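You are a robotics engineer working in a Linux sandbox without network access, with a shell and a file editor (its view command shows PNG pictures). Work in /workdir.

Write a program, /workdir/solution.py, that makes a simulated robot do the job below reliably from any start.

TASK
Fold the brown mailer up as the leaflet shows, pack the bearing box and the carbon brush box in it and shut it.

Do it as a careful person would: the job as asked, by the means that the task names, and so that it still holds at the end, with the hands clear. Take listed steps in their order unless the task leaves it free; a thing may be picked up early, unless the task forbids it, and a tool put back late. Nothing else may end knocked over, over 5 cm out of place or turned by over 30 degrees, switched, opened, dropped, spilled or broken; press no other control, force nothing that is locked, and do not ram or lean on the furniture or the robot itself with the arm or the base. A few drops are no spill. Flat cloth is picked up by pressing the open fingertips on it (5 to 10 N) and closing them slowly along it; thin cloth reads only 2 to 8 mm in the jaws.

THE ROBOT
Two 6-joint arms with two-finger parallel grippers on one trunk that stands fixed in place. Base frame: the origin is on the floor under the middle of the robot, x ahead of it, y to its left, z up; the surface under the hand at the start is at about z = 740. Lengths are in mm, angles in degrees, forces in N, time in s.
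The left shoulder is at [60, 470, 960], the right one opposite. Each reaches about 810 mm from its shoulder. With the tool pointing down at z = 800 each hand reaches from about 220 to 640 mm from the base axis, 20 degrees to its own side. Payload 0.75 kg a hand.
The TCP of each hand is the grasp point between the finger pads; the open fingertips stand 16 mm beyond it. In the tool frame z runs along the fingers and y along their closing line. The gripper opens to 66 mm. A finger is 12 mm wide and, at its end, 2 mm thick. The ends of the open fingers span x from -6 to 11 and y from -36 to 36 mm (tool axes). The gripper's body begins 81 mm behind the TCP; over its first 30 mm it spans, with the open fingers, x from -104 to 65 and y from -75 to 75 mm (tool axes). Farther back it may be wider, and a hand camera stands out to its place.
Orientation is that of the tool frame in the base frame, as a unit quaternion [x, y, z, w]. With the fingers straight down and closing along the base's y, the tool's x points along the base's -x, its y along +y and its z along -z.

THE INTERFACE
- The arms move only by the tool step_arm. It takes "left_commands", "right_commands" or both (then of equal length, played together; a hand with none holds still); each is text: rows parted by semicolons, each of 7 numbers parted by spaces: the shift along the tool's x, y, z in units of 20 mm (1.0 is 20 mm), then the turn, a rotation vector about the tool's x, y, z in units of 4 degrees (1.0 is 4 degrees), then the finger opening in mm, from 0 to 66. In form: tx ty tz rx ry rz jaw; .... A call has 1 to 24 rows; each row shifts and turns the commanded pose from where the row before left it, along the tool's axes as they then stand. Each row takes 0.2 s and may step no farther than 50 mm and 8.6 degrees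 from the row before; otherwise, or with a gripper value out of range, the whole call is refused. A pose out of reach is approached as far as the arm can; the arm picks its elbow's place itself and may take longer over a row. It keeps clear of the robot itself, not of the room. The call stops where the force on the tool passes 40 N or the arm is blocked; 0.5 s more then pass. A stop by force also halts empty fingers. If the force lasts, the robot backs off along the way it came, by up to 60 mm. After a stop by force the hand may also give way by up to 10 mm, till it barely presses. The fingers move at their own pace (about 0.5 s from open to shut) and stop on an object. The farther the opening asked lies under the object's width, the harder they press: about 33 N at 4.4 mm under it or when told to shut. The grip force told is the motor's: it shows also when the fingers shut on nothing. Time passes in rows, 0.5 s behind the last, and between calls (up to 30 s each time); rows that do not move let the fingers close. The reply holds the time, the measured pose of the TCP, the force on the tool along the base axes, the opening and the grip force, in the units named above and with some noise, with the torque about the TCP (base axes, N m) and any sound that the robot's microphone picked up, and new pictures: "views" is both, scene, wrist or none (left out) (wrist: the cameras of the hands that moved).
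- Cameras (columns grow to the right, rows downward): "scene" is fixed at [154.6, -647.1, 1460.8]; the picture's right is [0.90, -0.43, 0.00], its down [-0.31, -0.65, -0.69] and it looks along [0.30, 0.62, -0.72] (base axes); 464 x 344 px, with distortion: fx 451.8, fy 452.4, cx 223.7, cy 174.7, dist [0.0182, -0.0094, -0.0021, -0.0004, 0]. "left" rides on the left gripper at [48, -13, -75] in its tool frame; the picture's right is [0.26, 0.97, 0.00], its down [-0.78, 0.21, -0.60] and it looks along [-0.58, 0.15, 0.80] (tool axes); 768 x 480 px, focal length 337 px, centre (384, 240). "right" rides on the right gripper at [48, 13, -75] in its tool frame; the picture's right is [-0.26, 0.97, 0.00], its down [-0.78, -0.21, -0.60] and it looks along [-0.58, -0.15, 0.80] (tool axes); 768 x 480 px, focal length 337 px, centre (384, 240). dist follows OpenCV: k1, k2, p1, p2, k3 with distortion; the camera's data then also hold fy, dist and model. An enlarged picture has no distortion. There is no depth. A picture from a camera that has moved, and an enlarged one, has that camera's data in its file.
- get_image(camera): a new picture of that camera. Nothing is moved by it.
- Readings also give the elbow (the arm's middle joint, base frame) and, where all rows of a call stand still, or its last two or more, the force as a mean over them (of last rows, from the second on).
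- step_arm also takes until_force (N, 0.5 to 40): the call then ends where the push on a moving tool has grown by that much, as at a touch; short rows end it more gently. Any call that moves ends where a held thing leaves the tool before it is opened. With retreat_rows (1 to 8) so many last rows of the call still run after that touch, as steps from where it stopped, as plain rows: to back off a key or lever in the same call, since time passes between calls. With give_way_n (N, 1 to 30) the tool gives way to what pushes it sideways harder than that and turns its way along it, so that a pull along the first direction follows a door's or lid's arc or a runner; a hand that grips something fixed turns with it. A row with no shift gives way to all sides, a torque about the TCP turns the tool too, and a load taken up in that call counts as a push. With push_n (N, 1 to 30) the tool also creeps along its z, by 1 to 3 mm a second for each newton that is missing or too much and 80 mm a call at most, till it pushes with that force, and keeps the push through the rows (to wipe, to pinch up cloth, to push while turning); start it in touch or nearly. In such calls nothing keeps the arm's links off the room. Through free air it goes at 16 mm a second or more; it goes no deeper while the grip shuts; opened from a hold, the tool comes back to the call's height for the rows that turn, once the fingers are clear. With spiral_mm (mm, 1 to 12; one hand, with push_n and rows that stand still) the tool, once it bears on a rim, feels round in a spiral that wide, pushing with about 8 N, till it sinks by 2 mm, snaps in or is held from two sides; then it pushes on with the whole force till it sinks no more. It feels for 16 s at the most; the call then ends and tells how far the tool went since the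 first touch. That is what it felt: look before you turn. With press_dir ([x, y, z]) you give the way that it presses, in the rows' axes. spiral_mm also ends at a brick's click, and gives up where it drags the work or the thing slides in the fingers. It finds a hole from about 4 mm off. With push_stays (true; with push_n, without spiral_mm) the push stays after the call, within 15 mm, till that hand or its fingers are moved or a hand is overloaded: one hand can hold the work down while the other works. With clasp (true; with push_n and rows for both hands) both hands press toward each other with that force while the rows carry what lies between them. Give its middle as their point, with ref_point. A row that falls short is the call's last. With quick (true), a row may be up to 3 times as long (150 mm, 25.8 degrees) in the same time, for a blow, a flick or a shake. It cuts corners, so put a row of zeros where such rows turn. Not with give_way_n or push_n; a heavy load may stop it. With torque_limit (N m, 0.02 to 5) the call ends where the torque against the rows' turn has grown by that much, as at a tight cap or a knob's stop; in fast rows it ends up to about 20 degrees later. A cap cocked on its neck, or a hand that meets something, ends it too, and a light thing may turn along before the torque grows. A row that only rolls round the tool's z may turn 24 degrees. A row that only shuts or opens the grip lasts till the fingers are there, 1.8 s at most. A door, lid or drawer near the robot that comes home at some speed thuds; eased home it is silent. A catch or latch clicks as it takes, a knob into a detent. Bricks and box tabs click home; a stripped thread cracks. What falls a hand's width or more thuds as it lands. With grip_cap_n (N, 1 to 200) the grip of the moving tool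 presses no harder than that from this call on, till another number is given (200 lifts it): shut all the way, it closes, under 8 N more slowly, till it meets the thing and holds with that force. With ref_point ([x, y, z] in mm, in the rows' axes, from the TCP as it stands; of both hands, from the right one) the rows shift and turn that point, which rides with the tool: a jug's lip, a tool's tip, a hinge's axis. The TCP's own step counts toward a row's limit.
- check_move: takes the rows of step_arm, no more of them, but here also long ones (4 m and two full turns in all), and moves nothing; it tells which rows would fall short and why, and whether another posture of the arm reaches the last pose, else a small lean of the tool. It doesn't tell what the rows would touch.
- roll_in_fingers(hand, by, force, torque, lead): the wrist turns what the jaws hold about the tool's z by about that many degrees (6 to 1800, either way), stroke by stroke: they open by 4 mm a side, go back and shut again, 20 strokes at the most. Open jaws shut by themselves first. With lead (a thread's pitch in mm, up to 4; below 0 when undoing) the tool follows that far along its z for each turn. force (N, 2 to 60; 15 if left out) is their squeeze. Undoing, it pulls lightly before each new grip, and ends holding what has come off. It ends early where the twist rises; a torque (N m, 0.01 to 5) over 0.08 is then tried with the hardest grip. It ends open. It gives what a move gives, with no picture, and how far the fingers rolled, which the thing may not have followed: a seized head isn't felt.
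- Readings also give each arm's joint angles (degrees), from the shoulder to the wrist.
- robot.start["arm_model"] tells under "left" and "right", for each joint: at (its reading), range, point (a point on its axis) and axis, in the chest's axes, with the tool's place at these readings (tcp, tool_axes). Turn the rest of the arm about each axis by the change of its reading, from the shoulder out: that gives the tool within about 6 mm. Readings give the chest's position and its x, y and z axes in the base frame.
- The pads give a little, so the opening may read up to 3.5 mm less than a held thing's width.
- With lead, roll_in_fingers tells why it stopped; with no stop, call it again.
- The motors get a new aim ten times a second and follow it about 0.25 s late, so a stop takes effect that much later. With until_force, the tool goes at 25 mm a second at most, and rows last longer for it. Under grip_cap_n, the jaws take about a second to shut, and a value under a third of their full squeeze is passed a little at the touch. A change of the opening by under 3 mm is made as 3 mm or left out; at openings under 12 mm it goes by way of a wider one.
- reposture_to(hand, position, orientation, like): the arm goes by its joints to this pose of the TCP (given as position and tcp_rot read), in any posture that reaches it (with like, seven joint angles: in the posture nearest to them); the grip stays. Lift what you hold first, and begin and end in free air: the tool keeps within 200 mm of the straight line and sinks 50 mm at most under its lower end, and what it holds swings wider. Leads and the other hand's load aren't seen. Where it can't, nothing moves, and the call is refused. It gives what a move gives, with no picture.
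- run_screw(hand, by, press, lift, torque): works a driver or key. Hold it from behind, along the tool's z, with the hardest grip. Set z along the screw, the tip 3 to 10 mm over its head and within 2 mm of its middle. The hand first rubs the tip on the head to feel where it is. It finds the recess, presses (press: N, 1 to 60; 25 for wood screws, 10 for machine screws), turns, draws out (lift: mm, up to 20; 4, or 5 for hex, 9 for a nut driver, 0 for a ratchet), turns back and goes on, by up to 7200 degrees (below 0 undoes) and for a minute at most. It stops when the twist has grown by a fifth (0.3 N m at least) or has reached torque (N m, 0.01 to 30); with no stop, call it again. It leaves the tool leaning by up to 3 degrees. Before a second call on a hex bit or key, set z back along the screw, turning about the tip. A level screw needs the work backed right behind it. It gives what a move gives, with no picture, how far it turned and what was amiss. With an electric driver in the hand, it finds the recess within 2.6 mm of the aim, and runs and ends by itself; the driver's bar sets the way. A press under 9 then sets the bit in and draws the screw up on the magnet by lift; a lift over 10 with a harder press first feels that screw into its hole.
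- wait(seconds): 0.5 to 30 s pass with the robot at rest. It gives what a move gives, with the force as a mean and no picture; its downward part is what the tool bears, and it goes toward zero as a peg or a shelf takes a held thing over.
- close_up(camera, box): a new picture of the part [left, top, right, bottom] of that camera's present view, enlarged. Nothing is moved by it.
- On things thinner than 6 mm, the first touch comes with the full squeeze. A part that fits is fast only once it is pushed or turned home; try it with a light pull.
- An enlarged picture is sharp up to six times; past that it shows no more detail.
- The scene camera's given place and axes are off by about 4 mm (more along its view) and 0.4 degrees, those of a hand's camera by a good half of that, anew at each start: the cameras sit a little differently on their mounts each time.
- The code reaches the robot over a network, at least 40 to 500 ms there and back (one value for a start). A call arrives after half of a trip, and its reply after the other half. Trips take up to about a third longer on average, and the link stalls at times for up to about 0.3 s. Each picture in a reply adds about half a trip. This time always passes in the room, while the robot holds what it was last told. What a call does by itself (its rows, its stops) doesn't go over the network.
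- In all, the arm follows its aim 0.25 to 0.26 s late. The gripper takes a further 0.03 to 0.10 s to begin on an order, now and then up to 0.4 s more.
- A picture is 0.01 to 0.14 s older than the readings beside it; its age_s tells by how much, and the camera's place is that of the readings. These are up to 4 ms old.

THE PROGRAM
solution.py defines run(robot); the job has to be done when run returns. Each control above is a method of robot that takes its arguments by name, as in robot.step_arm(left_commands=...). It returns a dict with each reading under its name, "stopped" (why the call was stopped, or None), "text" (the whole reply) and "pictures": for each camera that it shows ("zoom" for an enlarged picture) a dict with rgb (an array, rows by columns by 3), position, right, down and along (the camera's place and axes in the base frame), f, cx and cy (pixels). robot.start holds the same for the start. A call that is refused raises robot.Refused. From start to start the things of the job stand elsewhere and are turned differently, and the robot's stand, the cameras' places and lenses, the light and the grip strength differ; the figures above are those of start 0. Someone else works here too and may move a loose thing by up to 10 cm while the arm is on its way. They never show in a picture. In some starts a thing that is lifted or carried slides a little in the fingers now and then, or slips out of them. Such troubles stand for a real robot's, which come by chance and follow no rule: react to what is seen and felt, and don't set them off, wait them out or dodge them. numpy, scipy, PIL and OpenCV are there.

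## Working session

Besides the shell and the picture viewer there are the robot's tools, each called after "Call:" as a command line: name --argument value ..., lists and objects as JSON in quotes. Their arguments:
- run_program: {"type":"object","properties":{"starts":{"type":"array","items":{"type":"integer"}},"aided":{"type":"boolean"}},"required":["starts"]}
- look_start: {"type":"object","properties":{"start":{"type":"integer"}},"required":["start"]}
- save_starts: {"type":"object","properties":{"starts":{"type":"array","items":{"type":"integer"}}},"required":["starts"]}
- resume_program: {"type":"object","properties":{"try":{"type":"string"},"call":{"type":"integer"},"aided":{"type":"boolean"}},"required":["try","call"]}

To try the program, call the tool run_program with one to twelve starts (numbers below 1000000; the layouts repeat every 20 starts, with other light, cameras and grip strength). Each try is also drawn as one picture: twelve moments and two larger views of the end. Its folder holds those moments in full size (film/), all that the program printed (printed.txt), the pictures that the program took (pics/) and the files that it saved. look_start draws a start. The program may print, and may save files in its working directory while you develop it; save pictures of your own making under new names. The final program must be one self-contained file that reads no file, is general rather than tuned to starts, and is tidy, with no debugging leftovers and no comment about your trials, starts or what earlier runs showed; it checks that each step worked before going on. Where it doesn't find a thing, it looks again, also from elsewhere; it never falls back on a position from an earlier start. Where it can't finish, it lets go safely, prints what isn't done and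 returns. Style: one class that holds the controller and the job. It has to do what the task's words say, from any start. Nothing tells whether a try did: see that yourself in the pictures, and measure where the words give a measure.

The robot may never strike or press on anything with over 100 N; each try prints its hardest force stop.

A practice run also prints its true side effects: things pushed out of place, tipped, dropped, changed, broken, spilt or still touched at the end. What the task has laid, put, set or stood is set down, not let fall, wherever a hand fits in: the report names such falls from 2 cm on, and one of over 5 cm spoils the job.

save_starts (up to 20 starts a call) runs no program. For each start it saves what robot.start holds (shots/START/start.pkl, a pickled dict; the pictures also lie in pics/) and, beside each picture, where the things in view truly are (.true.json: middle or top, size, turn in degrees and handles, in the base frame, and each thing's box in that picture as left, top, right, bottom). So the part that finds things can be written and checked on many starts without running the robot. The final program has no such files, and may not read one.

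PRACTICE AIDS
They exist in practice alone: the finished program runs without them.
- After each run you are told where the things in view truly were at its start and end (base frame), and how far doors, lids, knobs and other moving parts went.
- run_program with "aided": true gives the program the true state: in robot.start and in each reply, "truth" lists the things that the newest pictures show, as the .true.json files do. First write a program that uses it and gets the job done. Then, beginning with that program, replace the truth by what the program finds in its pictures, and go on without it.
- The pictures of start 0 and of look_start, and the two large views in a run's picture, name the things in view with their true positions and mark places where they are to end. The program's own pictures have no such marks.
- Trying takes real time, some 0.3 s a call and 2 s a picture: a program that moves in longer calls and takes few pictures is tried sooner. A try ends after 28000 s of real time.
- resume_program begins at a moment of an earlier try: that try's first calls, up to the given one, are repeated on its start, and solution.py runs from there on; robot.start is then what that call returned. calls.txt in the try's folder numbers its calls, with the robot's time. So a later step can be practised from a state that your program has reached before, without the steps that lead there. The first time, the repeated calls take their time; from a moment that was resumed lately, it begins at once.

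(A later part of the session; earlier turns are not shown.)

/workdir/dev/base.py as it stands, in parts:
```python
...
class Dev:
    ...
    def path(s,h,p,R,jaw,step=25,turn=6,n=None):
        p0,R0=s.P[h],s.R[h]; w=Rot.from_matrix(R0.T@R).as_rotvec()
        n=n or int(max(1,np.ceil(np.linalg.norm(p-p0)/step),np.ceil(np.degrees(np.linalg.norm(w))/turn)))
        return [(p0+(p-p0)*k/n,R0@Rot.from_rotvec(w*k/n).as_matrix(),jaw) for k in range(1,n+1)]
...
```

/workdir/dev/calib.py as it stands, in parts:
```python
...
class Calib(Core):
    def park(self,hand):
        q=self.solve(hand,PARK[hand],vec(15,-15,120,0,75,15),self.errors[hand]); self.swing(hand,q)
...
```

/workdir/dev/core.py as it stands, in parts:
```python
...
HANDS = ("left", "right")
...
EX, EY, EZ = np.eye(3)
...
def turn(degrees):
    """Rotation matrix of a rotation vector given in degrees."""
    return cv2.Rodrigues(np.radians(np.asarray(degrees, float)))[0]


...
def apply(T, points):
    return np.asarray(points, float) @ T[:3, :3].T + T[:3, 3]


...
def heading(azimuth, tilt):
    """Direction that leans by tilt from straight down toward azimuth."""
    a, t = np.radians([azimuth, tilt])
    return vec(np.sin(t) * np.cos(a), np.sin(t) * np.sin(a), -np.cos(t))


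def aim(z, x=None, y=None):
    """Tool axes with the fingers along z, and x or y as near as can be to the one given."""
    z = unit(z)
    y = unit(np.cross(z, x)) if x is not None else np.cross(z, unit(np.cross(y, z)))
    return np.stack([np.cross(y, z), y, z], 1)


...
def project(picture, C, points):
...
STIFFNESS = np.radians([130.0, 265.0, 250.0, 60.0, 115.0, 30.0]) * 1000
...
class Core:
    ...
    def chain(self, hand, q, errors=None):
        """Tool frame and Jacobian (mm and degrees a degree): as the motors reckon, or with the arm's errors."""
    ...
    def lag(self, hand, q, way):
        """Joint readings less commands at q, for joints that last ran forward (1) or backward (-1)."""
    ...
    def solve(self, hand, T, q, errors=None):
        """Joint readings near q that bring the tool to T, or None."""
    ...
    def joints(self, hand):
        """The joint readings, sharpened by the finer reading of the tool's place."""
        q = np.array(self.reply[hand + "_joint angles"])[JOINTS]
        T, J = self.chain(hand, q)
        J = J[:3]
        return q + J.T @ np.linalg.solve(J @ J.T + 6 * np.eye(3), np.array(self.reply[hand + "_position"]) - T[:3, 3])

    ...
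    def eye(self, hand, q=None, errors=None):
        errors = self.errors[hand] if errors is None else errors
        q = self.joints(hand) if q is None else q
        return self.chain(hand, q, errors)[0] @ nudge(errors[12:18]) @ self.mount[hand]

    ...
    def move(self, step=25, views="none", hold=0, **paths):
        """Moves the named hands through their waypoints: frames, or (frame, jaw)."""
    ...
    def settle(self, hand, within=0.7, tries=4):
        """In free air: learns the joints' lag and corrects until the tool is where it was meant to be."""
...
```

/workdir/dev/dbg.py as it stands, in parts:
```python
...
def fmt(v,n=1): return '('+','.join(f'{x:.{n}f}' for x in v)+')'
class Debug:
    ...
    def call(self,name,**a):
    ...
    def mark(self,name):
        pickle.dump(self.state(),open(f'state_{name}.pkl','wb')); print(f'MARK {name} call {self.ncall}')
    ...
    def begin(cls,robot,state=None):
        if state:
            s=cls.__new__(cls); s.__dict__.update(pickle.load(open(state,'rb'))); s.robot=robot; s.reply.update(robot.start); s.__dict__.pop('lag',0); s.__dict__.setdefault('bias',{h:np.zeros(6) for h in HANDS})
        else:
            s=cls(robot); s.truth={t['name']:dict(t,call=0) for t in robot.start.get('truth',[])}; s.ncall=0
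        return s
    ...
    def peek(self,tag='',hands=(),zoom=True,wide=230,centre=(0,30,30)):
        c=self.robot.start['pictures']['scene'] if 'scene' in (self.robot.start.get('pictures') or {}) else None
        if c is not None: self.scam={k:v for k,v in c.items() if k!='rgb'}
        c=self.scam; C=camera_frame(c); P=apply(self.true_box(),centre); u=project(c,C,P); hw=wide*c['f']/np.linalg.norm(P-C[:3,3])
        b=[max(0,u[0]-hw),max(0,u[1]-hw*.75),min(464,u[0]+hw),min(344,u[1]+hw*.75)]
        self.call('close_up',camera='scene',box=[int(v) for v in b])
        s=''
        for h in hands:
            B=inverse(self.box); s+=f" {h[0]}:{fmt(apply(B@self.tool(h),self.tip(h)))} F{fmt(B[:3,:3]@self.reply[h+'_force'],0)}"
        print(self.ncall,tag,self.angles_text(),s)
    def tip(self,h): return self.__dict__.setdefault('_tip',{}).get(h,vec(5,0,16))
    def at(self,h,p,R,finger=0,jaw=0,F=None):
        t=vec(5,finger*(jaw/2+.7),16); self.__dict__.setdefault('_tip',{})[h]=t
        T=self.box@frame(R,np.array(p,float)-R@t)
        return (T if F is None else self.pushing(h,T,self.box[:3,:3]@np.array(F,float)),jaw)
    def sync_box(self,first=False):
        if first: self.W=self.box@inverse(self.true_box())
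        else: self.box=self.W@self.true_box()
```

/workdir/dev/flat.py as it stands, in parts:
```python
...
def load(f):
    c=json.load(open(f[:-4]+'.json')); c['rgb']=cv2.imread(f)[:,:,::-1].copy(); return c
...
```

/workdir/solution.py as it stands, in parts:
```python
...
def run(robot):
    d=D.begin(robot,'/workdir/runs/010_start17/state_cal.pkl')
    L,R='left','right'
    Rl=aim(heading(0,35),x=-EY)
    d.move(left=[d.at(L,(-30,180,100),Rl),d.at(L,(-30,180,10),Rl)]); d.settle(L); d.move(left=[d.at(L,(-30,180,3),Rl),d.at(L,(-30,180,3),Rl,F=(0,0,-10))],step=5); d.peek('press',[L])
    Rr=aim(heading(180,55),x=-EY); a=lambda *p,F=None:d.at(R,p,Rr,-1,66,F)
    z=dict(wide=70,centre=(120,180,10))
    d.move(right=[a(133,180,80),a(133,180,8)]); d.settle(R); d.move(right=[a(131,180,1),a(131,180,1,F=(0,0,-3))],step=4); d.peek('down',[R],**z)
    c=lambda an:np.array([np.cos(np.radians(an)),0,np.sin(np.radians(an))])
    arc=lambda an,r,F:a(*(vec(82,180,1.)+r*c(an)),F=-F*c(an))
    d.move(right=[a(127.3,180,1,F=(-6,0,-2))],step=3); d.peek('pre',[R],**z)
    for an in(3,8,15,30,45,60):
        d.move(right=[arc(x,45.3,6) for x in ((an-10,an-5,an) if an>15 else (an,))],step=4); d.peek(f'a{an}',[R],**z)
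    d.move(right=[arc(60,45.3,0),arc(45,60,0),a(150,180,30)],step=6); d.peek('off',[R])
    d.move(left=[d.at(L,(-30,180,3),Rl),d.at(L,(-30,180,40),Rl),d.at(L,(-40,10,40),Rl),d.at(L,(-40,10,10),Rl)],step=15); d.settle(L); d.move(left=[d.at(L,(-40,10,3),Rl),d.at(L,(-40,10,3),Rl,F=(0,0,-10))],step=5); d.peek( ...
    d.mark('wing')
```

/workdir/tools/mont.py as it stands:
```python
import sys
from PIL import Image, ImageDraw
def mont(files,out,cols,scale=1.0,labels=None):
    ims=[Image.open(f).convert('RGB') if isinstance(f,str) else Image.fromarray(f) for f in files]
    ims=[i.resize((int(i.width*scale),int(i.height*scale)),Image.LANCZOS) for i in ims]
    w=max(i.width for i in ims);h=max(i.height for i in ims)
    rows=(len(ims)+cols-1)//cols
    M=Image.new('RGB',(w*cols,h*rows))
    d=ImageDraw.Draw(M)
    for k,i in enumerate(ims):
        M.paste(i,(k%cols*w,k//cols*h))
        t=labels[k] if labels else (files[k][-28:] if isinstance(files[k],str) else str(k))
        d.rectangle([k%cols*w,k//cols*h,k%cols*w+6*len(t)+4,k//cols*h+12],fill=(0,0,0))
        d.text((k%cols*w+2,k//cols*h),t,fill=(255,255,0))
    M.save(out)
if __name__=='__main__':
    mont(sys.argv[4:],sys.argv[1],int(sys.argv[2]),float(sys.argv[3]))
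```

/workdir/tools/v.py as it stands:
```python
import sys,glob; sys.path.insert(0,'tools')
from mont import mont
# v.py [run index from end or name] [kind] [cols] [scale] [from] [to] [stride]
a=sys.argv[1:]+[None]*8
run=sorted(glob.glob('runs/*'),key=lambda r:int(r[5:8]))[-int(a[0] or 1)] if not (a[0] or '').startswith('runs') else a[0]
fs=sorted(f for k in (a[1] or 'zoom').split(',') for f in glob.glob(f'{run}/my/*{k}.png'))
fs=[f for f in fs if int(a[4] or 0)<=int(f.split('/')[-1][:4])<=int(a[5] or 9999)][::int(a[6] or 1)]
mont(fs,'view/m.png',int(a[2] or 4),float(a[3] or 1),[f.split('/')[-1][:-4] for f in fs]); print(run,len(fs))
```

View /workdir/view/m.png

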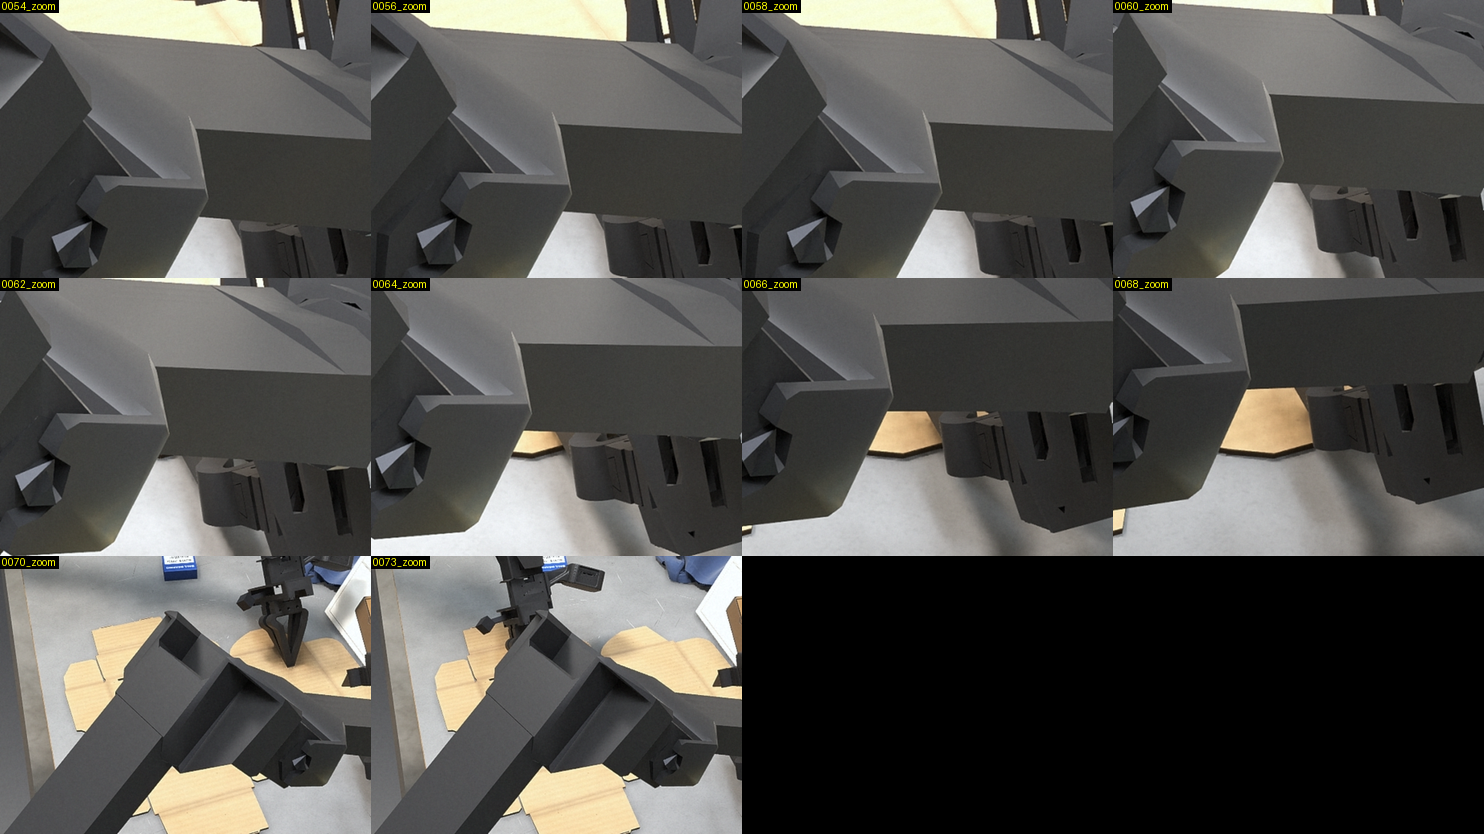

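```bash
cd /workdir && python3 - <<'E'
s=open('dev/dbg.py').read()
s=s.replace("    def tip(self,h)","""    def near(self,h,tag='',wide=70,hands=None):
        c=dict(f=337,cx=384,cy=240); u=project(c,self.mount[h],self.tip(h))
        self.call('close_up',camera=h,box=[int(v) for v in (max(0,u[0]-wide),max(0,u[1]-wide*.625),min(768,u[0]+wide),min(480,u[1]+wide*.625))]); self.say(tag,hands or [h])
    def tip(self,h)""")
s=s.replace("""        s=''
        for h in hands:""","""        self.say(tag,hands)
    def say(self,tag,hands):
        s=''
        for h in hands:""")
open('dev/dbg.py','w').write(s)
s=open('solution.py').read()
s=s.replace("heading(180,55)","heading(180,18)").replace("d.peek('down',[R],**z)","d.near(R,'down')").replace("d.peek('pre',[R],**z)","d.near(R,'pre')").replace("d.peek(f'a{an}',[R],**z)","d.near(R,f'a{an}')")
s=s.replace("d.move(right=[arc(60,45.3,0),arc(45,60,0),a(150,180,30)],step=6)","d.move(right=[arc(60,45.3,0),arc(45,55,0),a(135,180,35),a(135,180,80)],step=6)")
open('solution.py','w').write(s)
E
```

```text
(no output)
```

Call:
resume_program --try "runs/010_start17" --call 42 --aided true

```text
start 17: the program crashed; ended at 95 s after 26 calls; force stops 0; side effects: mailer lid is still touched; picture: runs/014_start17/film.png
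truly, at the start (base frame, mm): brown mailer middle [345.0, 23.0, 741.0], turned -87.0 degrees; bearing box middle [443.0, 352.0, 749.0], turned 171.0 degrees; brown mailer inside top [349.0, 24.0, 743.0], turned -87.0 degrees; carbon brush box middle [431.0, -275.0, 748.0], turned 22.0 degrees; brown mailer right outer wall middle [352.0, -97.0, 741.0], turned to -0.0 degrees (shut 90.0, open 0.0); brown mailer right wall top middle [354.0, -128.0, 741.0], turned to 0.0 degrees (shut 90.0, open 0.0); brown mailer right inner wall middle [356.0, -159.0, 741.0], turned to 0.0 degrees (shut 90.0, open 0.0); brown mailer right front ear middle [269.0, -96.0, 741.0], turned to -0.0 degrees (shut 90.0, open 0.0); brown mailer right back ear middle [434.0, -86.0, 741.0], turned to 0.0 degrees (shut 90.0, open 0.0); brown mailer front wall middle [262.0, 19.0, 741.0], turned to 0.0 degrees (shut 90.0, open 0.0); brown mailer back wall middle [429.0, 28.0, 741.0], turned to -0.0 degrees (shut 90.0, open 0.0); brown mailer left inner wall middle [335.0, 205.0, 741.0], turned to 0.0 degrees (shut 90.0, open 0.0); brown mailer right lid wing middle [518.0, -69.0, 741.0], turned to 0.0 degrees (shut 90.0, open 0.0); brown mailer left wall top middle [337.0, 175.0, 741.0], turned to 0.0 degrees (shut 90.0, open 0.0); brown mailer left back ear middle [421.0, 143.0, 741.0], turned to 0.0 degrees (shut 90.0, open 0.0); brown mailer left outer wall middle [338.0, 144.0, 741.0], turned to -0.0 degrees (shut 90.0, open 0.0)
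truly, at the end (base frame, mm): brown mailer middle [346.0, 23.0, 742.0], turned -86.0 degrees; bearing box middle [443.0, 352.0, 749.0], turned 171.0 degrees; carbon brush box middle [431.0, -275.0, 748.0], turned 22.0 degrees; brown mailer lid middle [512.0, 34.0, 741.0], turned to 0.0 degrees (shut 90.0, open 0.0); brown mailer right lid wing middle [520.0, -68.0, 741.0], turned to 0.0 degrees (shut 90.0, open 0.0); brown mailer left lid wing middle [507.0, 136.0, 741.0], turned to 0.1 degrees (shut 90.0, open 0.0); brown mailer tuck flap middle [591.0, 39.0, 741.0], turned to 0.1 degrees (shut 90.0, open 0.0); brown mailer back wall middle [430.0, 29.0, 741.0], turned to -0.0 degrees (shut 90.0, open 0.0); brown mailer right back ear middle [436.0, -86.0, 742.0], turned to 0.0 degrees (shut 90.0, open 0.0); brown mailer left back ear middle [421.0, 143.0, 742.0], turned to 0.1 degrees (shut 90.0, open 0.0); mailer leaflet middle [718.0, -36.0, 873.0], turned -89.0 degrees; brown mailer right outer wall middle [354.0, -98.0, 742.0], turned to -0.0 degrees (shut 90.0, open 0.0); brown mailer right wall top middle [356.0, -128.0, 742.0], turned to -0.0 degrees (shut 90.0, open 0.0); brown mailer left outer wall middle [338.0, 144.0, 742.0], turned to 0.0 degrees (shut 90.0, open 0.0); brown mailer right inner wall middle [358.0, -159.0, 742.0], turned to -0.0 degrees (shut 90.0, open 0.0); brown mailer left wall top middle [336.0, 175.0, 742.0], turned to -0.0 degrees (shut 90.0, open 0.0)
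truly, parts that move: brown mailer right outer wall turns from 90 (shut) to 0 (open) degrees: -0 at the start, -0 to -0 on the way, -0 at the end; brown mailer right wall top turns from 90 (shut) to 0 (open) degrees: 0 at the start, 0 to 0 on the way, -0 at the end; brown mailer right inner wall turns from 90 (shut) to 0 (open) degrees: 0 at the start, 0 to 0 on the way, -0 at the end; brown mailer right front ear turns from 90 (shut) to 0 (open) degrees: -0 at the start, -0 to -0 on the way, -0 at the end; brown mailer right back ear turns from 90 (shut) to 0 (open) degrees: 0 at the start, 0 to 0 on the way, 0 at the end; brown mailer front wall turns from 90 (shut) to 0 (open) degrees: 0 at the start, 0 to 0 on the way, 0 at the end; brown mailer back wall turns from 90 (shut) to 0 (open) degrees: -0 at the start, -0 to -0 on the way, -0 at the end; brown mailer left inner wall turns from 90 (shut) to 0 (open) degrees: 0 at the start, 0 to 0 on the way, 0 at the end
49 press  box[345, 23, 742]-87  l:(-31.8,181.2,3.5) F(3,4,15)
56 down  box[345, 23, 742]-87  r:(131.0,180.0,0.3) F(-2,1,7)
58 pre  box[345, 23, 742]-87  r:(127.2,179.2,0.5) F(14,-9,4)
60 a3  box[346, 23, 742]-87  r:(126.9,179.6,0.8) F(8,0,-3)
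62 a8 rw5 box[346, 23, 742]-86  r:(126.4,180.3,4.1) F(5,5,-3)
64 a15 rw11 box[346, 23, 742]-86  r:(125.4,181.0,9.3) F(2,6,-3)
66 a30  box[346, 23, 742]-86  r:(110.0,172.3,21.4) F(6,-8,2)
68 a45  box[346, 23, 742]-86  r:(106.5,173.0,27.5) F(7,-9,1)
Traceback (most recent call last):
  File "solution.py", line 16, in run
    d.move(right=[arc(x,45.3,6) for x in ((an-10,an-5,an) if an>15 else (an,))],step=4); d.near(R,f'a{an}')
                  ~~~^^^^^^^^^^
  File "solution.py", line 13, in <lambda>
    arc=lambda an,r,F:a(*(vec(82,180,1.)+r*c(an)),F=-F*c(an))
                      ~^^^^^^^^^^^^^^^^^^^^^^^^^^^^^^^^^^^^^^
  File "solution.py", line 9, in <lambda>
    Rr=aim(heading(180,18),x=-EY); a=lambda *p,F=None:d.at(R,p,Rr,-1,66,F)
                                                      ~~~~^^^^^^^^^^^^^^^^
  File "/workdir/dev/dbg.py", line 58, in at
    return (T if F is None else self.pushing(h,T,self.box[:3,:3]@np.array(F,float)),jaw)
                                ~~~~~~~~~~~~^^^^^^^^^^^^^^^^^^^^^^^^^^^^^^^^^^^^^^^
  File "/workdir/dev/core.py", line 231, in pushing
    raise Failed(f"the {hand} hand can't reach {np.round(T[:3, 3])}")
core.Failed: the right hand can't reach [530. -46. 806.]
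```

```bash
cd /workdir && python3 tools/v.py 1 zoom 4 0.45 50 69
```

```text
runs/014_start17 7
```

View /workdir/view/m.png

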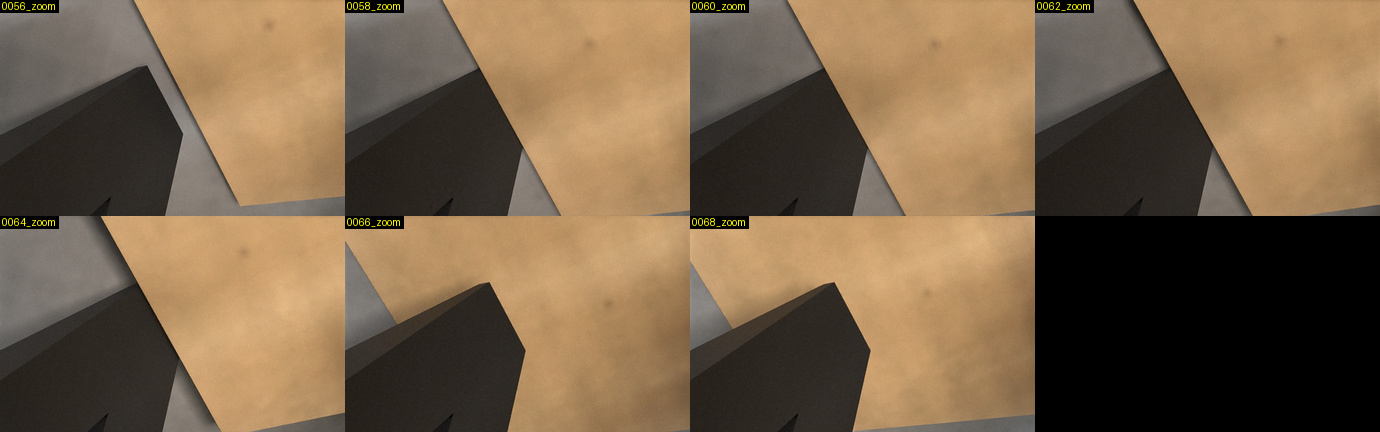

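```bash
cd /workdir && cat > tools/force.py <<'E'
import sys,pickle; sys.path.insert(0,'dev')
from dbg import *; from calib import *
class D(Debug,Calib): pass
d=D.__new__(D); d.__dict__.update(pickle.load(open(sys.argv[1],'rb'))); d.__dict__.pop('lag',0); d.bias={h:np.zeros(6) for h in HANDS}
def logs(f):
    f=open(f,'rb')
    while 1:
        try: yield pickle.load(f)
        except EOFError: return
h=sys.argv[3]; p=None
for l in logs(f'runs/{sys.argv[2]}/log.pkl'):
    if l['name']!='step_arm' or h+'_commands' not in l['args']: continue
    d.reply.update(l['reply']); q=d.joints(h); qc=d.solve(h,l['command'][h],q)
    e=q-qc-d.lag(h,q,l['way'][h]); T,J=d.chain(h,q); A=np.degrees(J[:3].T)+J[3:].T@np.cross(apply(T,[5,-33,16])-T[:3,3],np.eye(3)).T
    F=np.linalg.lstsq(A/STIFFNESS[:,None],e,rcond=None)[0]
    print(l['n'],'e',fmt(e,2),'dq',fmt(q-(q if p is None else p),1),'way',fmt(l['way'][h],0),'F',fmt(d.box[:3,:3].T@F)); p=q
E
python3 tools/force.py runs/010_start17/state_cal.pkl 014_start17 right
```

```text
50 e (0.10,0.27,-0.65,0.15,0.54,-0.01) dq (0.0,0.0,0.0,0.0,0.0,0.0) way (1,1,1,1,-1,-1) F (0.8,-1.9,1.4)
51 e (0.13,0.44,-0.67,-0.29,0.39,-0.01) dq (-0.0,0.0,0.1,-0.5,-0.3,0.0) way (-1,-1,1,-1,-1,-1) F (0.6,-0.5,-0.4)
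52 e (-0.04,0.30,-0.12,0.27,-0.09,-0.22) dq (-0.2,-0.3,0.7,0.7,-0.6,-0.2) way (-1,-1,1,1,-1,-1) F (-1.6,1.6,-2.4)
53 e (0.06,0.25,-0.97,-0.37,0.53,0.37) dq (0.2,-0.1,-0.9,-0.8,0.8,0.7) way (1,-1,-1,-1,1,1) F (2.0,-2.0,2.7)
54 e (0.10,0.24,0.07,0.17,-0.35,-0.38) dq (0.0,0.0,1.2,0.7,-1.0,-0.9) way (0,-0,1,1,-1,-1) F (-2.8,3.1,-3.6)
55 e (0.02,-0.22,-0.25,0.20,-0.12,-0.15) dq (0.1,1.0,-0.9,-0.1,-0.1,0.3) way (1,1,1,-1,-0,0) F (-1.2,1.2,1.3)
57 e (-1.27,0.53,-0.98,-0.87,1.15,0.61) dq (0.3,1.2,-2.5,-0.2,1.6,1.3) way (1,1,-1,1,1,1) F (8.6,-4.4,4.1)
59 e (-1.26,0.97,-0.88,-0.92,0.90,0.33) dq (0.0,-0.0,-0.0,0.0,-0.0,-0.2) way (1,-1,-1,1,1,1) F (6.8,-1.7,-0.4)
61 e (-1.28,0.91,-0.81,-0.83,0.60,0.16) dq (-0.0,-0.3,-0.1,-0.0,0.1,-0.0) way (1,-1,-1,-1,1,1) F (5.2,0.3,-1.5)
63 e (-1.17,0.54,-0.32,-1.07,-0.06,0.12) dq (0.2,-0.5,0.1,-0.4,0.1,0.3) way (1,-1,-1,-1,1,1) F (3.3,3.1,-2.7)
65 e (0.05,0.22,-0.41,-0.28,0.12,0.19) dq (1.5,-0.1,-2.2,0.3,2.2,1.1) way (1,1,-1,-1,1,1) F (0.5,-0.2,-0.0)
67 e (-0.02,0.27,-0.44,-0.20,0.18,-0.23) dq (0.3,1.3,-3.9,-0.5,2.8,1.0) way (1,1,-1,-1,1,1) F (0.0,0.7,-0.6)
```

```bash
cd /workdir
cat > solution.py <<'E'
import sys; sys.path.insert(0,'/workdir/dev')
from dbg import *; from calib import *
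class D(Debug,Calib):
    def pinch_roll(d,h,H,o,length,top,peaks,A=14):
        H=np.array(H,float); ax=np.cross(o,EZ); R0=aim(-EZ,y=-top*o)
        def w(an,jaw,p=H-3*o,F=None,up=0): return d.at(h,p+[0,0,3+up],turn(ax*an)@R0,top,jaw,F)
        d.move(**{h:[w(-2.6,66,up=80),w(-2.6,66,up=6)]}); d.settle(h)
        F=(0,0,-A)
        d.move(**{h:[w(-2.6,66),w(-2.6,66,F=F)]},step=4); d.near(h,'down',200)
        j=length+3
        d.move(**{h:[w(-2.6,j,F=F)]},step=4,hold=2); d.near(h,f"closed {d.reply[h+'_grip_width']} {d.reply[h+'_finger_force']}",200)
        d.move(**{h:[w(-1.8,j-3,F=F)]},step=4,hold=2); d.near(h,f"closed {d.reply[h+'_grip_width']} {d.reply[h+'_finger_force']}",200)
        for an in peaks:
            d.move(**{h:[w(an,j-3,F=F)]},step=6); d.near(h,f"a{an} {d.reply[h+'_grip_width']} {d.reply[h+'_finger_force']}",200)
        d.move(**{h:[w(an,66,F=F),w(an,66),w(an,66,up=70)]},step=10); d.near(h,'off',200)
def run(robot):
    d=D.begin(robot,'/workdir/runs/010_start17/state_cal.pkl')
    L,R='left','right'
    d.pinch_roll(L,(-155.1,0,0),-EX,52.3,-1,(5,15,30,45))
    d.park(L)
    d.pinch_roll(R,(155.1,0,0),EX,52.3,1,(45,))
E
```

```text
(no output)
```

Call:
resume_program --try "runs/010_start17" --call 42 --aided true

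```text
start 17: the program ran to its end; ended at 107 s after 34 calls; force stops 0; side effects: mailer right inner is still touched; picture: runs/015_start17/film.png
truly, at the start (base frame, mm): brown mailer middle [345.0, 23.0, 741.0], turned -87.0 degrees; bearing box middle [443.0, 352.0, 749.0], turned 171.0 degrees; brown mailer inside top [349.0, 24.0, 743.0], turned -87.0 degrees; carbon brush box middle [431.0, -275.0, 748.0], turned 22.0 degrees; brown mailer right outer wall middle [352.0, -97.0, 741.0], turned to -0.0 degrees (shut 90.0, open 0.0); brown mailer right wall top middle [354.0, -128.0, 741.0], turned to 0.0 degrees (shut 90.0, open 0.0); brown mailer right inner wall middle [356.0, -159.0, 741.0], turned to 0.0 degrees (shut 90.0, open 0.0); brown mailer right front ear middle [269.0, -96.0, 741.0], turned to -0.0 degrees (shut 90.0, open 0.0); brown mailer right back ear middle [434.0, -86.0, 741.0], turned to 0.0 degrees (shut 90.0, open 0.0); brown mailer front wall middle [262.0, 19.0, 741.0], turned to 0.0 degrees (shut 90.0, open 0.0); brown mailer back wall middle [429.0, 28.0, 741.0], turned to -0.0 degrees (shut 90.0, open 0.0); brown mailer left inner wall middle [335.0, 205.0, 741.0], turned to 0.0 degrees (shut 90.0, open 0.0); brown mailer right lid wing middle [518.0, -69.0, 741.0], turned to 0.0 degrees (shut 90.0, open 0.0); brown mailer left wall top middle [337.0, 175.0, 741.0], turned to 0.0 degrees (shut 90.0, open 0.0); brown mailer left back ear middle [421.0, 143.0, 741.0], turned to 0.0 degrees (shut 90.0, open 0.0); brown mailer left outer wall middle [338.0, 144.0, 741.0], turned to -0.0 degrees (shut 90.0, open 0.0)
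truly, at the end (base frame, mm): brown mailer middle [348.0, 27.0, 782.0], turned -87.0 degrees; bearing box middle [443.0, 352.0, 749.0], turned 171.0 degrees; brown mailer inside top [352.0, 28.0, 784.0], turned -87.0 degrees; carbon brush box middle [431.0, -275.0, 748.0], turned 22.0 degrees; brown mailer right inner wall middle [357.0, -152.0, 809.0], turned to -6.3 degrees (shut 90.0, open 0.0); brown mailer right wall top middle [355.0, -122.0, 810.0], turned to -5.9 degrees (shut 90.0, open 0.0); brown mailer right outer wall middle [354.0, -91.0, 806.0], turned to -2.5 degrees (shut 90.0, open 0.0); brown mailer right back ear middle [436.0, -81.0, 807.0], turned to 0.6 degrees (shut 90.0, open 0.0); brown mailer right front ear middle [271.0, -89.0, 805.0], turned to 1.2 degrees (shut 90.0, open 0.0); brown mailer right lid wing middle [520.0, -64.0, 805.0], turned to 0.6 degrees (shut 90.0, open 0.0); brown mailer back wall middle [432.0, 32.0, 784.0], turned to -0.1 degrees (shut 90.0, open 0.0); brown mailer front wall middle [264.0, 23.0, 781.0], turned to 0.0 degrees (shut 90.0, open 0.0); green plug middle [348.0, -368.0, 770.0], turned -90.0 degrees; brown plug middle [386.0, -368.0, 770.0], turned -90.0 degrees; black plug middle [310.0, -368.0, 770.0], turned -90.0 degrees; blue plug middle [424.0, -368.0, 770.0], turned -90.0 degrees
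truly, parts that move: brown mailer right outer wall turns from 90 (shut) to 0 (open) degrees: -0 at the start, -2.5 to 0.5 on the way, -2.5 at the end; brown mailer right wall top turns from 90 (shut) to 0 (open) degrees: 0 at the start, -5.9 to 0.1 on the way, -5.9 at the end; brown mailer right inner wall turns from 90 (shut) to 0 (open) degrees: 0 at the start, -6.3 to 0.8 on the way, -6.3 at the end; brown mailer right front ear turns from 90 (shut) to 0 (open) degrees: -0 at the start, -0 to 1.3 on the way, 1.2 at the end; brown mailer right back ear turns from 90 (shut) to 0 (open) degrees: 0 at the start, 0 to 0.6 on the way, 0.6 at the end; brown mailer front wall turns from 90 (shut) to 0 (open) degrees: 0 at the start, -0.2 to 0 on the way, 0 at the end; brown mailer back wall turns from 90 (shut) to 0 (open) degrees: -0 at the start, -0.1 to 0.1 on the way, -0.1 at the end; brown mailer left inner wall turns from 90 (shut) to 0 (open) degrees: 0 at the start, 0 to 0.9 on the way, 0.9 at the end
49 down  box[345, 23, 741]-87  l:(-151.2,1.4,3.8) F(5,4,21)
51 closed 53.5 0.0 li1 box[345, 26, 742]-87  l:(-156.1,1.4,3.2) F(-9,-3,20)
53 closed 53.2 0.1 li1 box[345, 26, 742]-87  l:(-157.4,1.3,3.0) F(-10,-4,19)
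55 a5 53.0 0.0 li1 box[345, 26, 742]-87  l:(-157.2,1.5,3.1) F(-9,-4,20)
57 a15 52.2 0.3 li1 box[345, 26, 742]-87  l:(-156.9,1.3,3.2) F(-9,-5,19)
59 a30 51.2 0.0 li1 box[345, 26, 742]-87  l:(-156.3,1.7,3.2) F(-10,-3,19)
61 a45 51.2 0.0 li1 lt-1 box[345, 26, 742]-87  l:(-156.1,1.4,3.2) F(-9,-3,18)
63 off li1 box[346, 30, 742]-87  l:(-152.6,1.7,73.6) F(-1,-1,-1)
68 down rfe1 box[346, 30, 742]-87  r:(153.1,-0.0,3.4) F(-4,1,24)
70 closed 54.2 0.0 rfe1 box[346, 26, 742]-87  r:(157.2,0.1,3.2) F(8,-5,19)
72 closed 51.5 0.1 rfe1 box[346, 26, 742]-87  r:(157.0,0.0,3.2) F(10,-4,20)
74 a45 49.0 0.1 rfe1 ri1 box[346, 26, 742]-87  r:(155.6,0.5,2.1) F(9,-5,18)
76 off rfe1 ri-6 ro-2 rt-6 box[348, 27, 782]-87 tilt12  r:(154.2,2.0,71.2) F(-0,1,-2)
```

```bash
cd /workdir && python3 tools/v.py 1 zoom 4 0.45 43 69
```

```text
runs/015_start17 9
```

View /workdir/view/m.png

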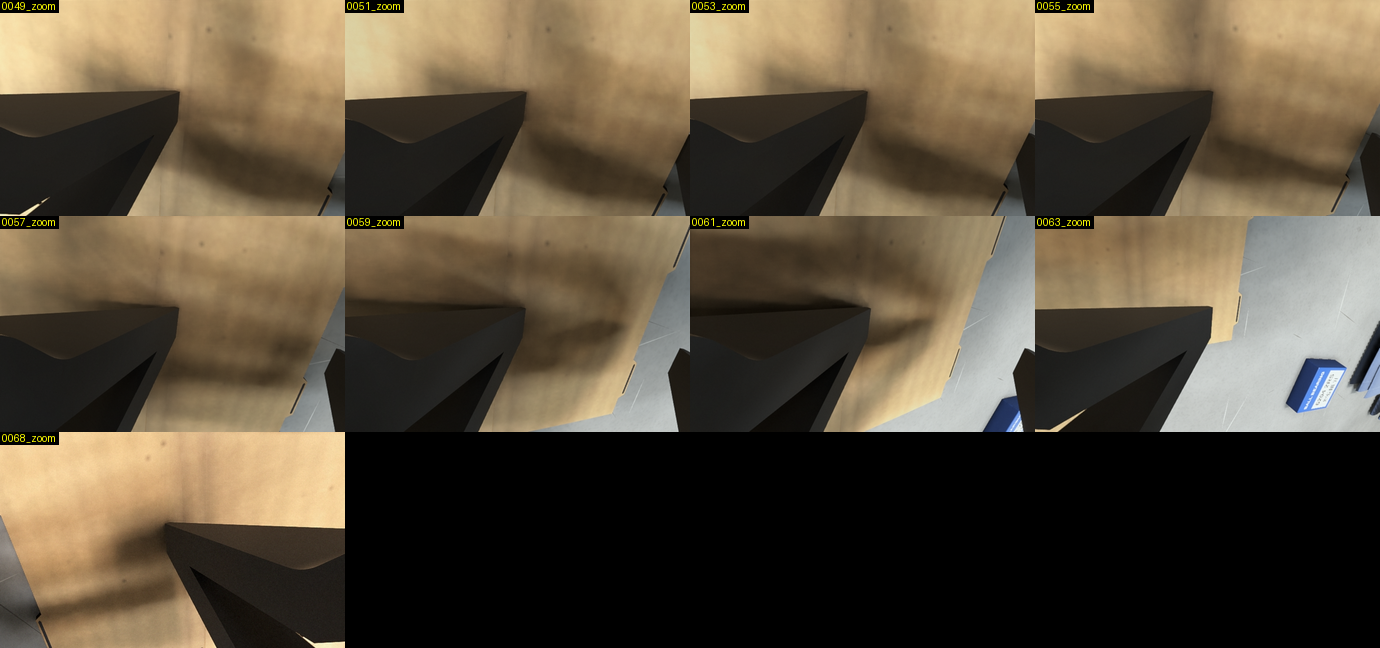

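```bash
cd /workdir
cat > solution.py <<'E'
import sys; sys.path.insert(0,'/workdir/dev')
from dbg import *; from calib import *
class D(Debug,Calib):
    def pinch_roll(d,h,H,o,length,top,peaks,A=12,inset=6):
        H=np.array(H,float); ax=np.cross(o,EZ); R0=aim(-EZ,y=-top*o); span=length-inset
        lean=-np.degrees(2.6/(span+3))
        def w(an,jaw,F=None,up=0,dl=0): 
            T,j=d.at(h,H+turn(ax*an)@(inset*o+1.5*EZ)+(1.5+up)*EZ,turn(ax*(an+lean+dl))@R0,top,jaw,F); return T,j
        j0=span+5; F=(0,0,-A)
        def look(t): d.call('get_image',camera=h); d.say(f"{t} w{d.reply[h+'_grip_width']} f{d.reply[h+'_finger_force']}",[h])
        d.move(**{h:[w(0,j0,up=80),w(0,j0,up=6)]}); d.settle(h)
        d.move(**{h:[w(0,j0),w(0,j0,F=F)]},step=4); look('down')
        j=span-4
        d.move(**{h:[w(0,j,F=F)]},step=4,hold=2); look('closed')
        j=span-8
        d.move(**{h:[w(0,j,F=F,dl=1)]},step=4,hold=2); look('closed')
        for an in peaks:
            d.move(**{h:[w(an,j,F=F,dl=1)]},step=6); look(f'a{an}')
        d.move(**{h:[w(an*.6,j,F=F),w(an*.6,66),w(an*.6,66,up=70)]},step=10); look('off')
def run(robot):
    d=D.begin(robot,'/workdir/runs/010_start17/state_cal.pkl')
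    L,R='left','right'
    d.pinch_roll(L,(-155.1,0,0),-EX,52.3,-1,(5,15,30))
    d.park(L)
    d.pinch_roll(R,(90,78,0),EX,52,1,(30,))
    d.pinch_roll(R,(40,-56.5,0),-EY,54.9,1,(30,))
E
```

```text
(no output)
```

Call:
resume_program --try "runs/010_start17" --call 42 --aided true

```text
start 17: the program crashed; ended at 102 s after 31 calls; force stops 0; side effects: mailer right back ear is still touched; picture: runs/016_start17/film.png
truly, at the start (base frame, mm): brown mailer middle [345.0, 23.0, 741.0], turned -87.0 degrees; bearing box middle [443.0, 352.0, 749.0], turned 171.0 degrees; brown mailer inside top [349.0, 24.0, 743.0], turned -87.0 degrees; carbon brush box middle [431.0, -275.0, 748.0], turned 22.0 degrees; brown mailer right outer wall middle [352.0, -97.0, 741.0], turned to -0.0 degrees (shut 90.0, open 0.0); brown mailer right wall top middle [354.0, -128.0, 741.0], turned to 0.0 degrees (shut 90.0, open 0.0); brown mailer right inner wall middle [356.0, -159.0, 741.0], turned to 0.0 degrees (shut 90.0, open 0.0); brown mailer right front ear middle [269.0, -96.0, 741.0], turned to -0.0 degrees (shut 90.0, open 0.0); brown mailer right back ear middle [434.0, -86.0, 741.0], turned to 0.0 degrees (shut 90.0, open 0.0); brown mailer front wall middle [262.0, 19.0, 741.0], turned to 0.0 degrees (shut 90.0, open 0.0); brown mailer back wall middle [429.0, 28.0, 741.0], turned to -0.0 degrees (shut 90.0, open 0.0); brown mailer left inner wall middle [335.0, 205.0, 741.0], turned to 0.0 degrees (shut 90.0, open 0.0); brown mailer right lid wing middle [518.0, -69.0, 741.0], turned to 0.0 degrees (shut 90.0, open 0.0); brown mailer left wall top middle [337.0, 175.0, 741.0], turned to 0.0 degrees (shut 90.0, open 0.0); brown mailer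 left back ear middle [421.0, 143.0, 741.0], turned to 0.0 degrees (shut 90.0, open 0.0); brown mailer left outer wall middle [338.0, 144.0, 741.0], turned to -0.0 degrees (shut 90.0, open 0.0)
truly, at the end (base frame, mm): brown mailer middle [349.0, 18.0, 742.0], turned -87.0 degrees; bearing box middle [443.0, 352.0, 749.0], turned 171.0 degrees; brown mailer inside top [353.0, 18.0, 743.0], turned -87.0 degrees; carbon brush box middle [431.0, -275.0, 748.0], turned 22.0 degrees; brown mailer right back ear middle [439.0, -92.0, 741.0], turned to -0.1 degrees (shut 90.0, open 0.0); brown mailer right outer wall middle [356.0, -103.0, 742.0], turned to 0.2 degrees (shut 90.0, open 0.0); brown mailer right lid wing middle [523.0, -74.0, 742.0], turned to 0.3 degrees (shut 90.0, open 0.0); brown mailer right wall top middle [358.0, -134.0, 742.0], turned to 0.1 degrees (shut 90.0, open 0.0); brown mailer right inner wall middle [360.0, -164.0, 742.0], turned to 0.0 degrees (shut 90.0, open 0.0); brown mailer back wall middle [433.0, 23.0, 742.0], turned to -0.0 degrees (shut 90.0, open 0.0); brown mailer lid middle [515.0, 27.0, 742.0], turned to 0.0 degrees (shut 90.0, open 0.0); brown mailer right front ear middle [273.0, -102.0, 742.0], turned to 0.2 degrees (shut 90.0, open 0.0); brown mailer tuck flap middle [594.0, 32.0, 742.0], turned to -0.0 degrees (shut 90.0, open 0.0); brown mailer front wall middle [266.0, 13.0, 742.0], turned to -0.0 degrees (shut 90.0, open 0.0); brown mailer left back ear middle [425.0, 137.0, 742.0], turned to -0.0 degrees (shut 90.0, open 0.0); brown mailer left lid wing middle [511.0, 129.0, 742.0], turned to 0.0 degrees (shut 90.0, open 0.0)
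truly, parts that move: brown mailer right outer wall turns from 90 (shut) to 0 (open) degrees: -0 at the start, -0 to 0.2 on the way, 0.2 at the end; brown mailer right wall top turns from 90 (shut) to 0 (open) degrees: 0 at the start, 0 to 0.1 on the way, 0.1 at the end; brown mailer right inner wall turns from 90 (shut) to 0 (open) degrees: 0 at the start, 0 to 0 on the way, 0 at the end; brown mailer right front ear turns from 90 (shut) to 0 (open) degrees: -0 at the start, -0 to 0.2 on the way, 0.2 at the end; brown mailer right back ear turns from 90 (shut) to 0 (open) degrees: 0 at the start, -0.2 to 0.3 on the way, -0.1 at the end; brown mailer front wall turns from 90 (shut) to 0 (open) degrees: 0 at the start, 0 to 0 on the way, -0 at the end; brown mailer back wall turns from 90 (shut) to 0 (open) degrees: -0 at the start, -0 to -0 on the way, -0 at the end; brown mailer left inner wall turns from 90 (shut) to 0 (open) degrees: 0 at the start, 0 to 30.6 on the way, 8.4 at the end
49 down w51.0 f0.2  box[345, 23, 742]-87  l:(-160.7,-1.7,3.5) F(1,0,21)
51 closed w45.2 f6.2 li1 box[345, 26, 742]-87  l:(-165.0,-1.5,3.1) F(-10,-6,20)
53 closed w45.0 f20.4 li2 box[346, 24, 742]-87  l:(-165.3,-0.8,3.0) F(-10,-5,19)
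55 a5 w45.0 f20.4 li7 box[346, 23, 742]-87  l:(-164.4,-0.6,3.6) F(-7,-4,18)
57 a15 w45.0 f19.8 li16 lt1 box[346, 23, 742]-87  l:(-163.7,-0.3,5.7) F(-8,-5,19)
59 a30 w44.8 f20.0 li31 lt1 box[346, 23, 742]-87  l:(-162.6,-0.2,7.9) F(-10,-6,21)
61 off w66.0 f0.0 li8 lt-1 box[348, 15, 742]-87  l:(-159.0,-0.3,74.9) F(-1,-1,-2)
69 down w50.0 f0.1  box[349, 15, 742]-87  r:(95.4,79.8,5.8) F(-5,3,21)
71 closed w43.5 f2.6  box[349, 16, 742]-87  r:(102.4,80.6,4.6) F(10,-7,19)
73 closed w40.0 f3.0  box[349, 18, 742]-87  r:(104.6,80.8,3.8) F(11,-6,18)
Traceback (most recent call last):
  File "solution.py", line 25, in run
    d.pinch_roll(R,(90,78,0),EX,52,1,(30,))
    ~~~~~~~~~~~~^^^^^^^^^^^^^^^^^^^^^^^^^^^
  File "solution.py", line 18, in pinch_roll
    d.move(**{h:[w(an,j,F=F,dl=1)]},step=6); look(f'a{an}')
                 ~^^^^^^^^^^^^^^^
  File "solution.py", line 8, in w
    T,j=d.at(h,H+turn(ax*an)@(inset*o+1.5*EZ)+(1.5+up)*EZ,turn(ax*(an+lean+dl))@R0,top,jaw,F); return T,j
        ~~~~^^^^^^^^^^^^^^^^^^^^^^^^^^^^^^^^^^^^^^^^^^^^^^^^^^^^^^^^^^^^^^^^^^^^^^^^^^^^^^^^^
  File "/workdir/dev/dbg.py", line 58, in at
    return (T if F is None else self.pushing(h,T,self.box[:3,:3]@np.array(F,float)),jaw)
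                                ~~~~~~~~~~~~^^^^^^^^^^^^^^^^^^^^^^^^^^^^^^^^^^^^^^^
  File "/workdir/dev/core.py", line 231, in pushing
    raise Failed(f"the {hand} hand can't reach {np.round(T[:3, 3])}")
core.Failed: the right hand can't reach [430. -78. 769.]
```

```bash
cd /workdir && python3 tools/v.py 1 left,right 4 0.45 43 99
```

```text
runs/016_start17 10
```

View /workdir/view/m.png

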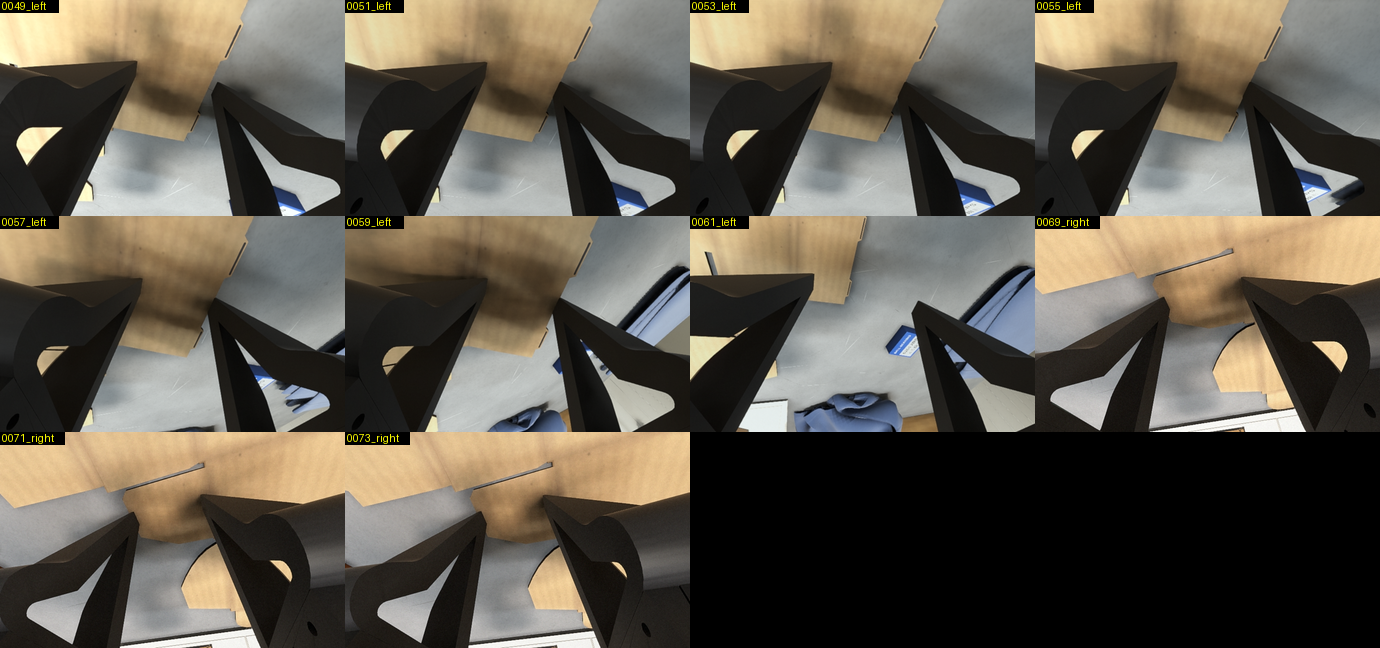

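```bash
cd /workdir
cat > dev/exp.py <<'E'
from dbg import *; from calib import *
L,R='left','right'
def cs(a): return np.cos(np.radians(a)),np.sin(np.radians(a))
class D(Debug,Calib):
    def pinch_roll(d,h,H,o,length,top,peak,A=12,inset=6):
        H=np.array(H,float); ax=np.cross(o,EZ); R0=aim(-EZ,y=-top*o); span=length-inset
        lean=-np.degrees(2.6/(span+3))
        def w(an,jaw,F=None,up=0,dl=0): return d.at(h,H+turn(ax*an)@(inset*o+1.5*EZ)+(1.5+up)*EZ,turn(ax*(an+lean+dl))@R0,top,jaw,F)
        j0=span+6; F=(0,0,-A)
        def look(t): d.call('get_image',camera=h); d.say(f"{t} w{d.reply[h+'_grip_width']} f{d.reply[h+'_finger_force']}",[h])
        d.move(**{h:[w(0,j0,up=80),w(0,j0,up=6)]}); d.settle(h)
        d.move(**{h:[w(0,j0),w(0,j0,F=F)]},step=4)
        d.move(**{h:[w(0,span-4,F=F)]},step=4,hold=2); j=span-8
        d.move(**{h:[w(0,j,F=F,dl=1)]},step=4,hold=2); look('closed')
        d.move(**{h:[w(a,j,F=F,dl=1) for a in np.linspace(0,peak,6)[1:]]},step=6); look(f'a{peak}')
        an=peak*.5
        d.move(**{h:[w(an,j,F=F),w(an,j,F=(0,0,-3))]},step=8); d.move(**{h:[w(an,66)]},hold=2); d.move(**{h:[w(an,66,up=70)]},step=15); look('off'); d.sync_box()
    def hold(d,h,p,Rh,up=60,A=12):
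        x,y=p; d.move(**{h:[d.at(h,(x,y,up),Rh),d.at(h,(x,y,10),Rh)]}); d.move(**{h:[d.at(h,(x,y,3),Rh),d.at(h,(x,y,3),Rh,F=(0,0,-A))]},step=5); d.held=(x,y,Rh)
    def unhold(d,h,up=60):
        x,y,Rh=d.held; d.move(**{h:[d.at(h,(x,y,3),Rh),d.at(h,(x,y,12),Rh)]},step=5); d.move(**{h:[d.at(h,(x,y,up),Rh)]})
E
cat > solution.py <<'E'
import sys; sys.path.insert(0,'/workdir/dev')
from exp import *
def run(robot):
    d=D.begin(robot,'/workdir/runs/010_start17/state_cal.pkl')
    d.pinch_roll(R,(111,56.5,0),EY,51.3,1,45,inset=9)
    d.mark('a')
    Rl=aim(heading(0,50),x=-EY); d.hold(L,(-40,10),Rl)
    Rr=aim(heading(180,48),x=-EY)
    def arc(an,r=100,X=62): c,s=cs(an); return d.at(R,(X,56.5+r*c,1.5+r*s),Rr)
    d.move(right=[d.at(R,(160,150,80),Rr),d.at(R,(160,150,6),Rr),d.at(R,(110,150,6),Rr)],step=15); d.peek('under',[R])
    d.move(right=[arc(10,X=100),arc(20,X=80),arc(30,90,70)],step=8); d.peek('30',[R])
    for a0,a1 in((30,60),(60,100)):
        d.move(right=[arc(a,85) for a in range(a0+10,a1+1,10)],step=10); d.peek(a1,[R])
    d.move(right=[arc(a,85) for a in range(90,19,-10)],step=15); d.peek('rest')
    d.move(right=[arc(a,85) for a in range(30,101,10)],step=15); d.call('wait',seconds=30); d.peek('100 30s')
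    d.move(right=[arc(a,85) for a in range(90,19,-10)],step=15); d.peek('rest')
    d.unhold(L); d.sync_box(); d.hold(L,(-175,10),Rl); d.mark('b')
    d.move(right=[arc(a,85) for a in range(30,91,10)],step=15); d.peek(90)
    for a0,a1 in((90,130),(130,160),(160,180)):
        d.move(right=[arc(a,75) for a in range(a0+10,a1+1,10)],step=10); d.peek(a1,[R])
    d.move(right=[arc(a,75) for a in range(170,49,-10)],step=15); d.peek('rest')
    d.mark('c')
E
```

```text
(no output)
```

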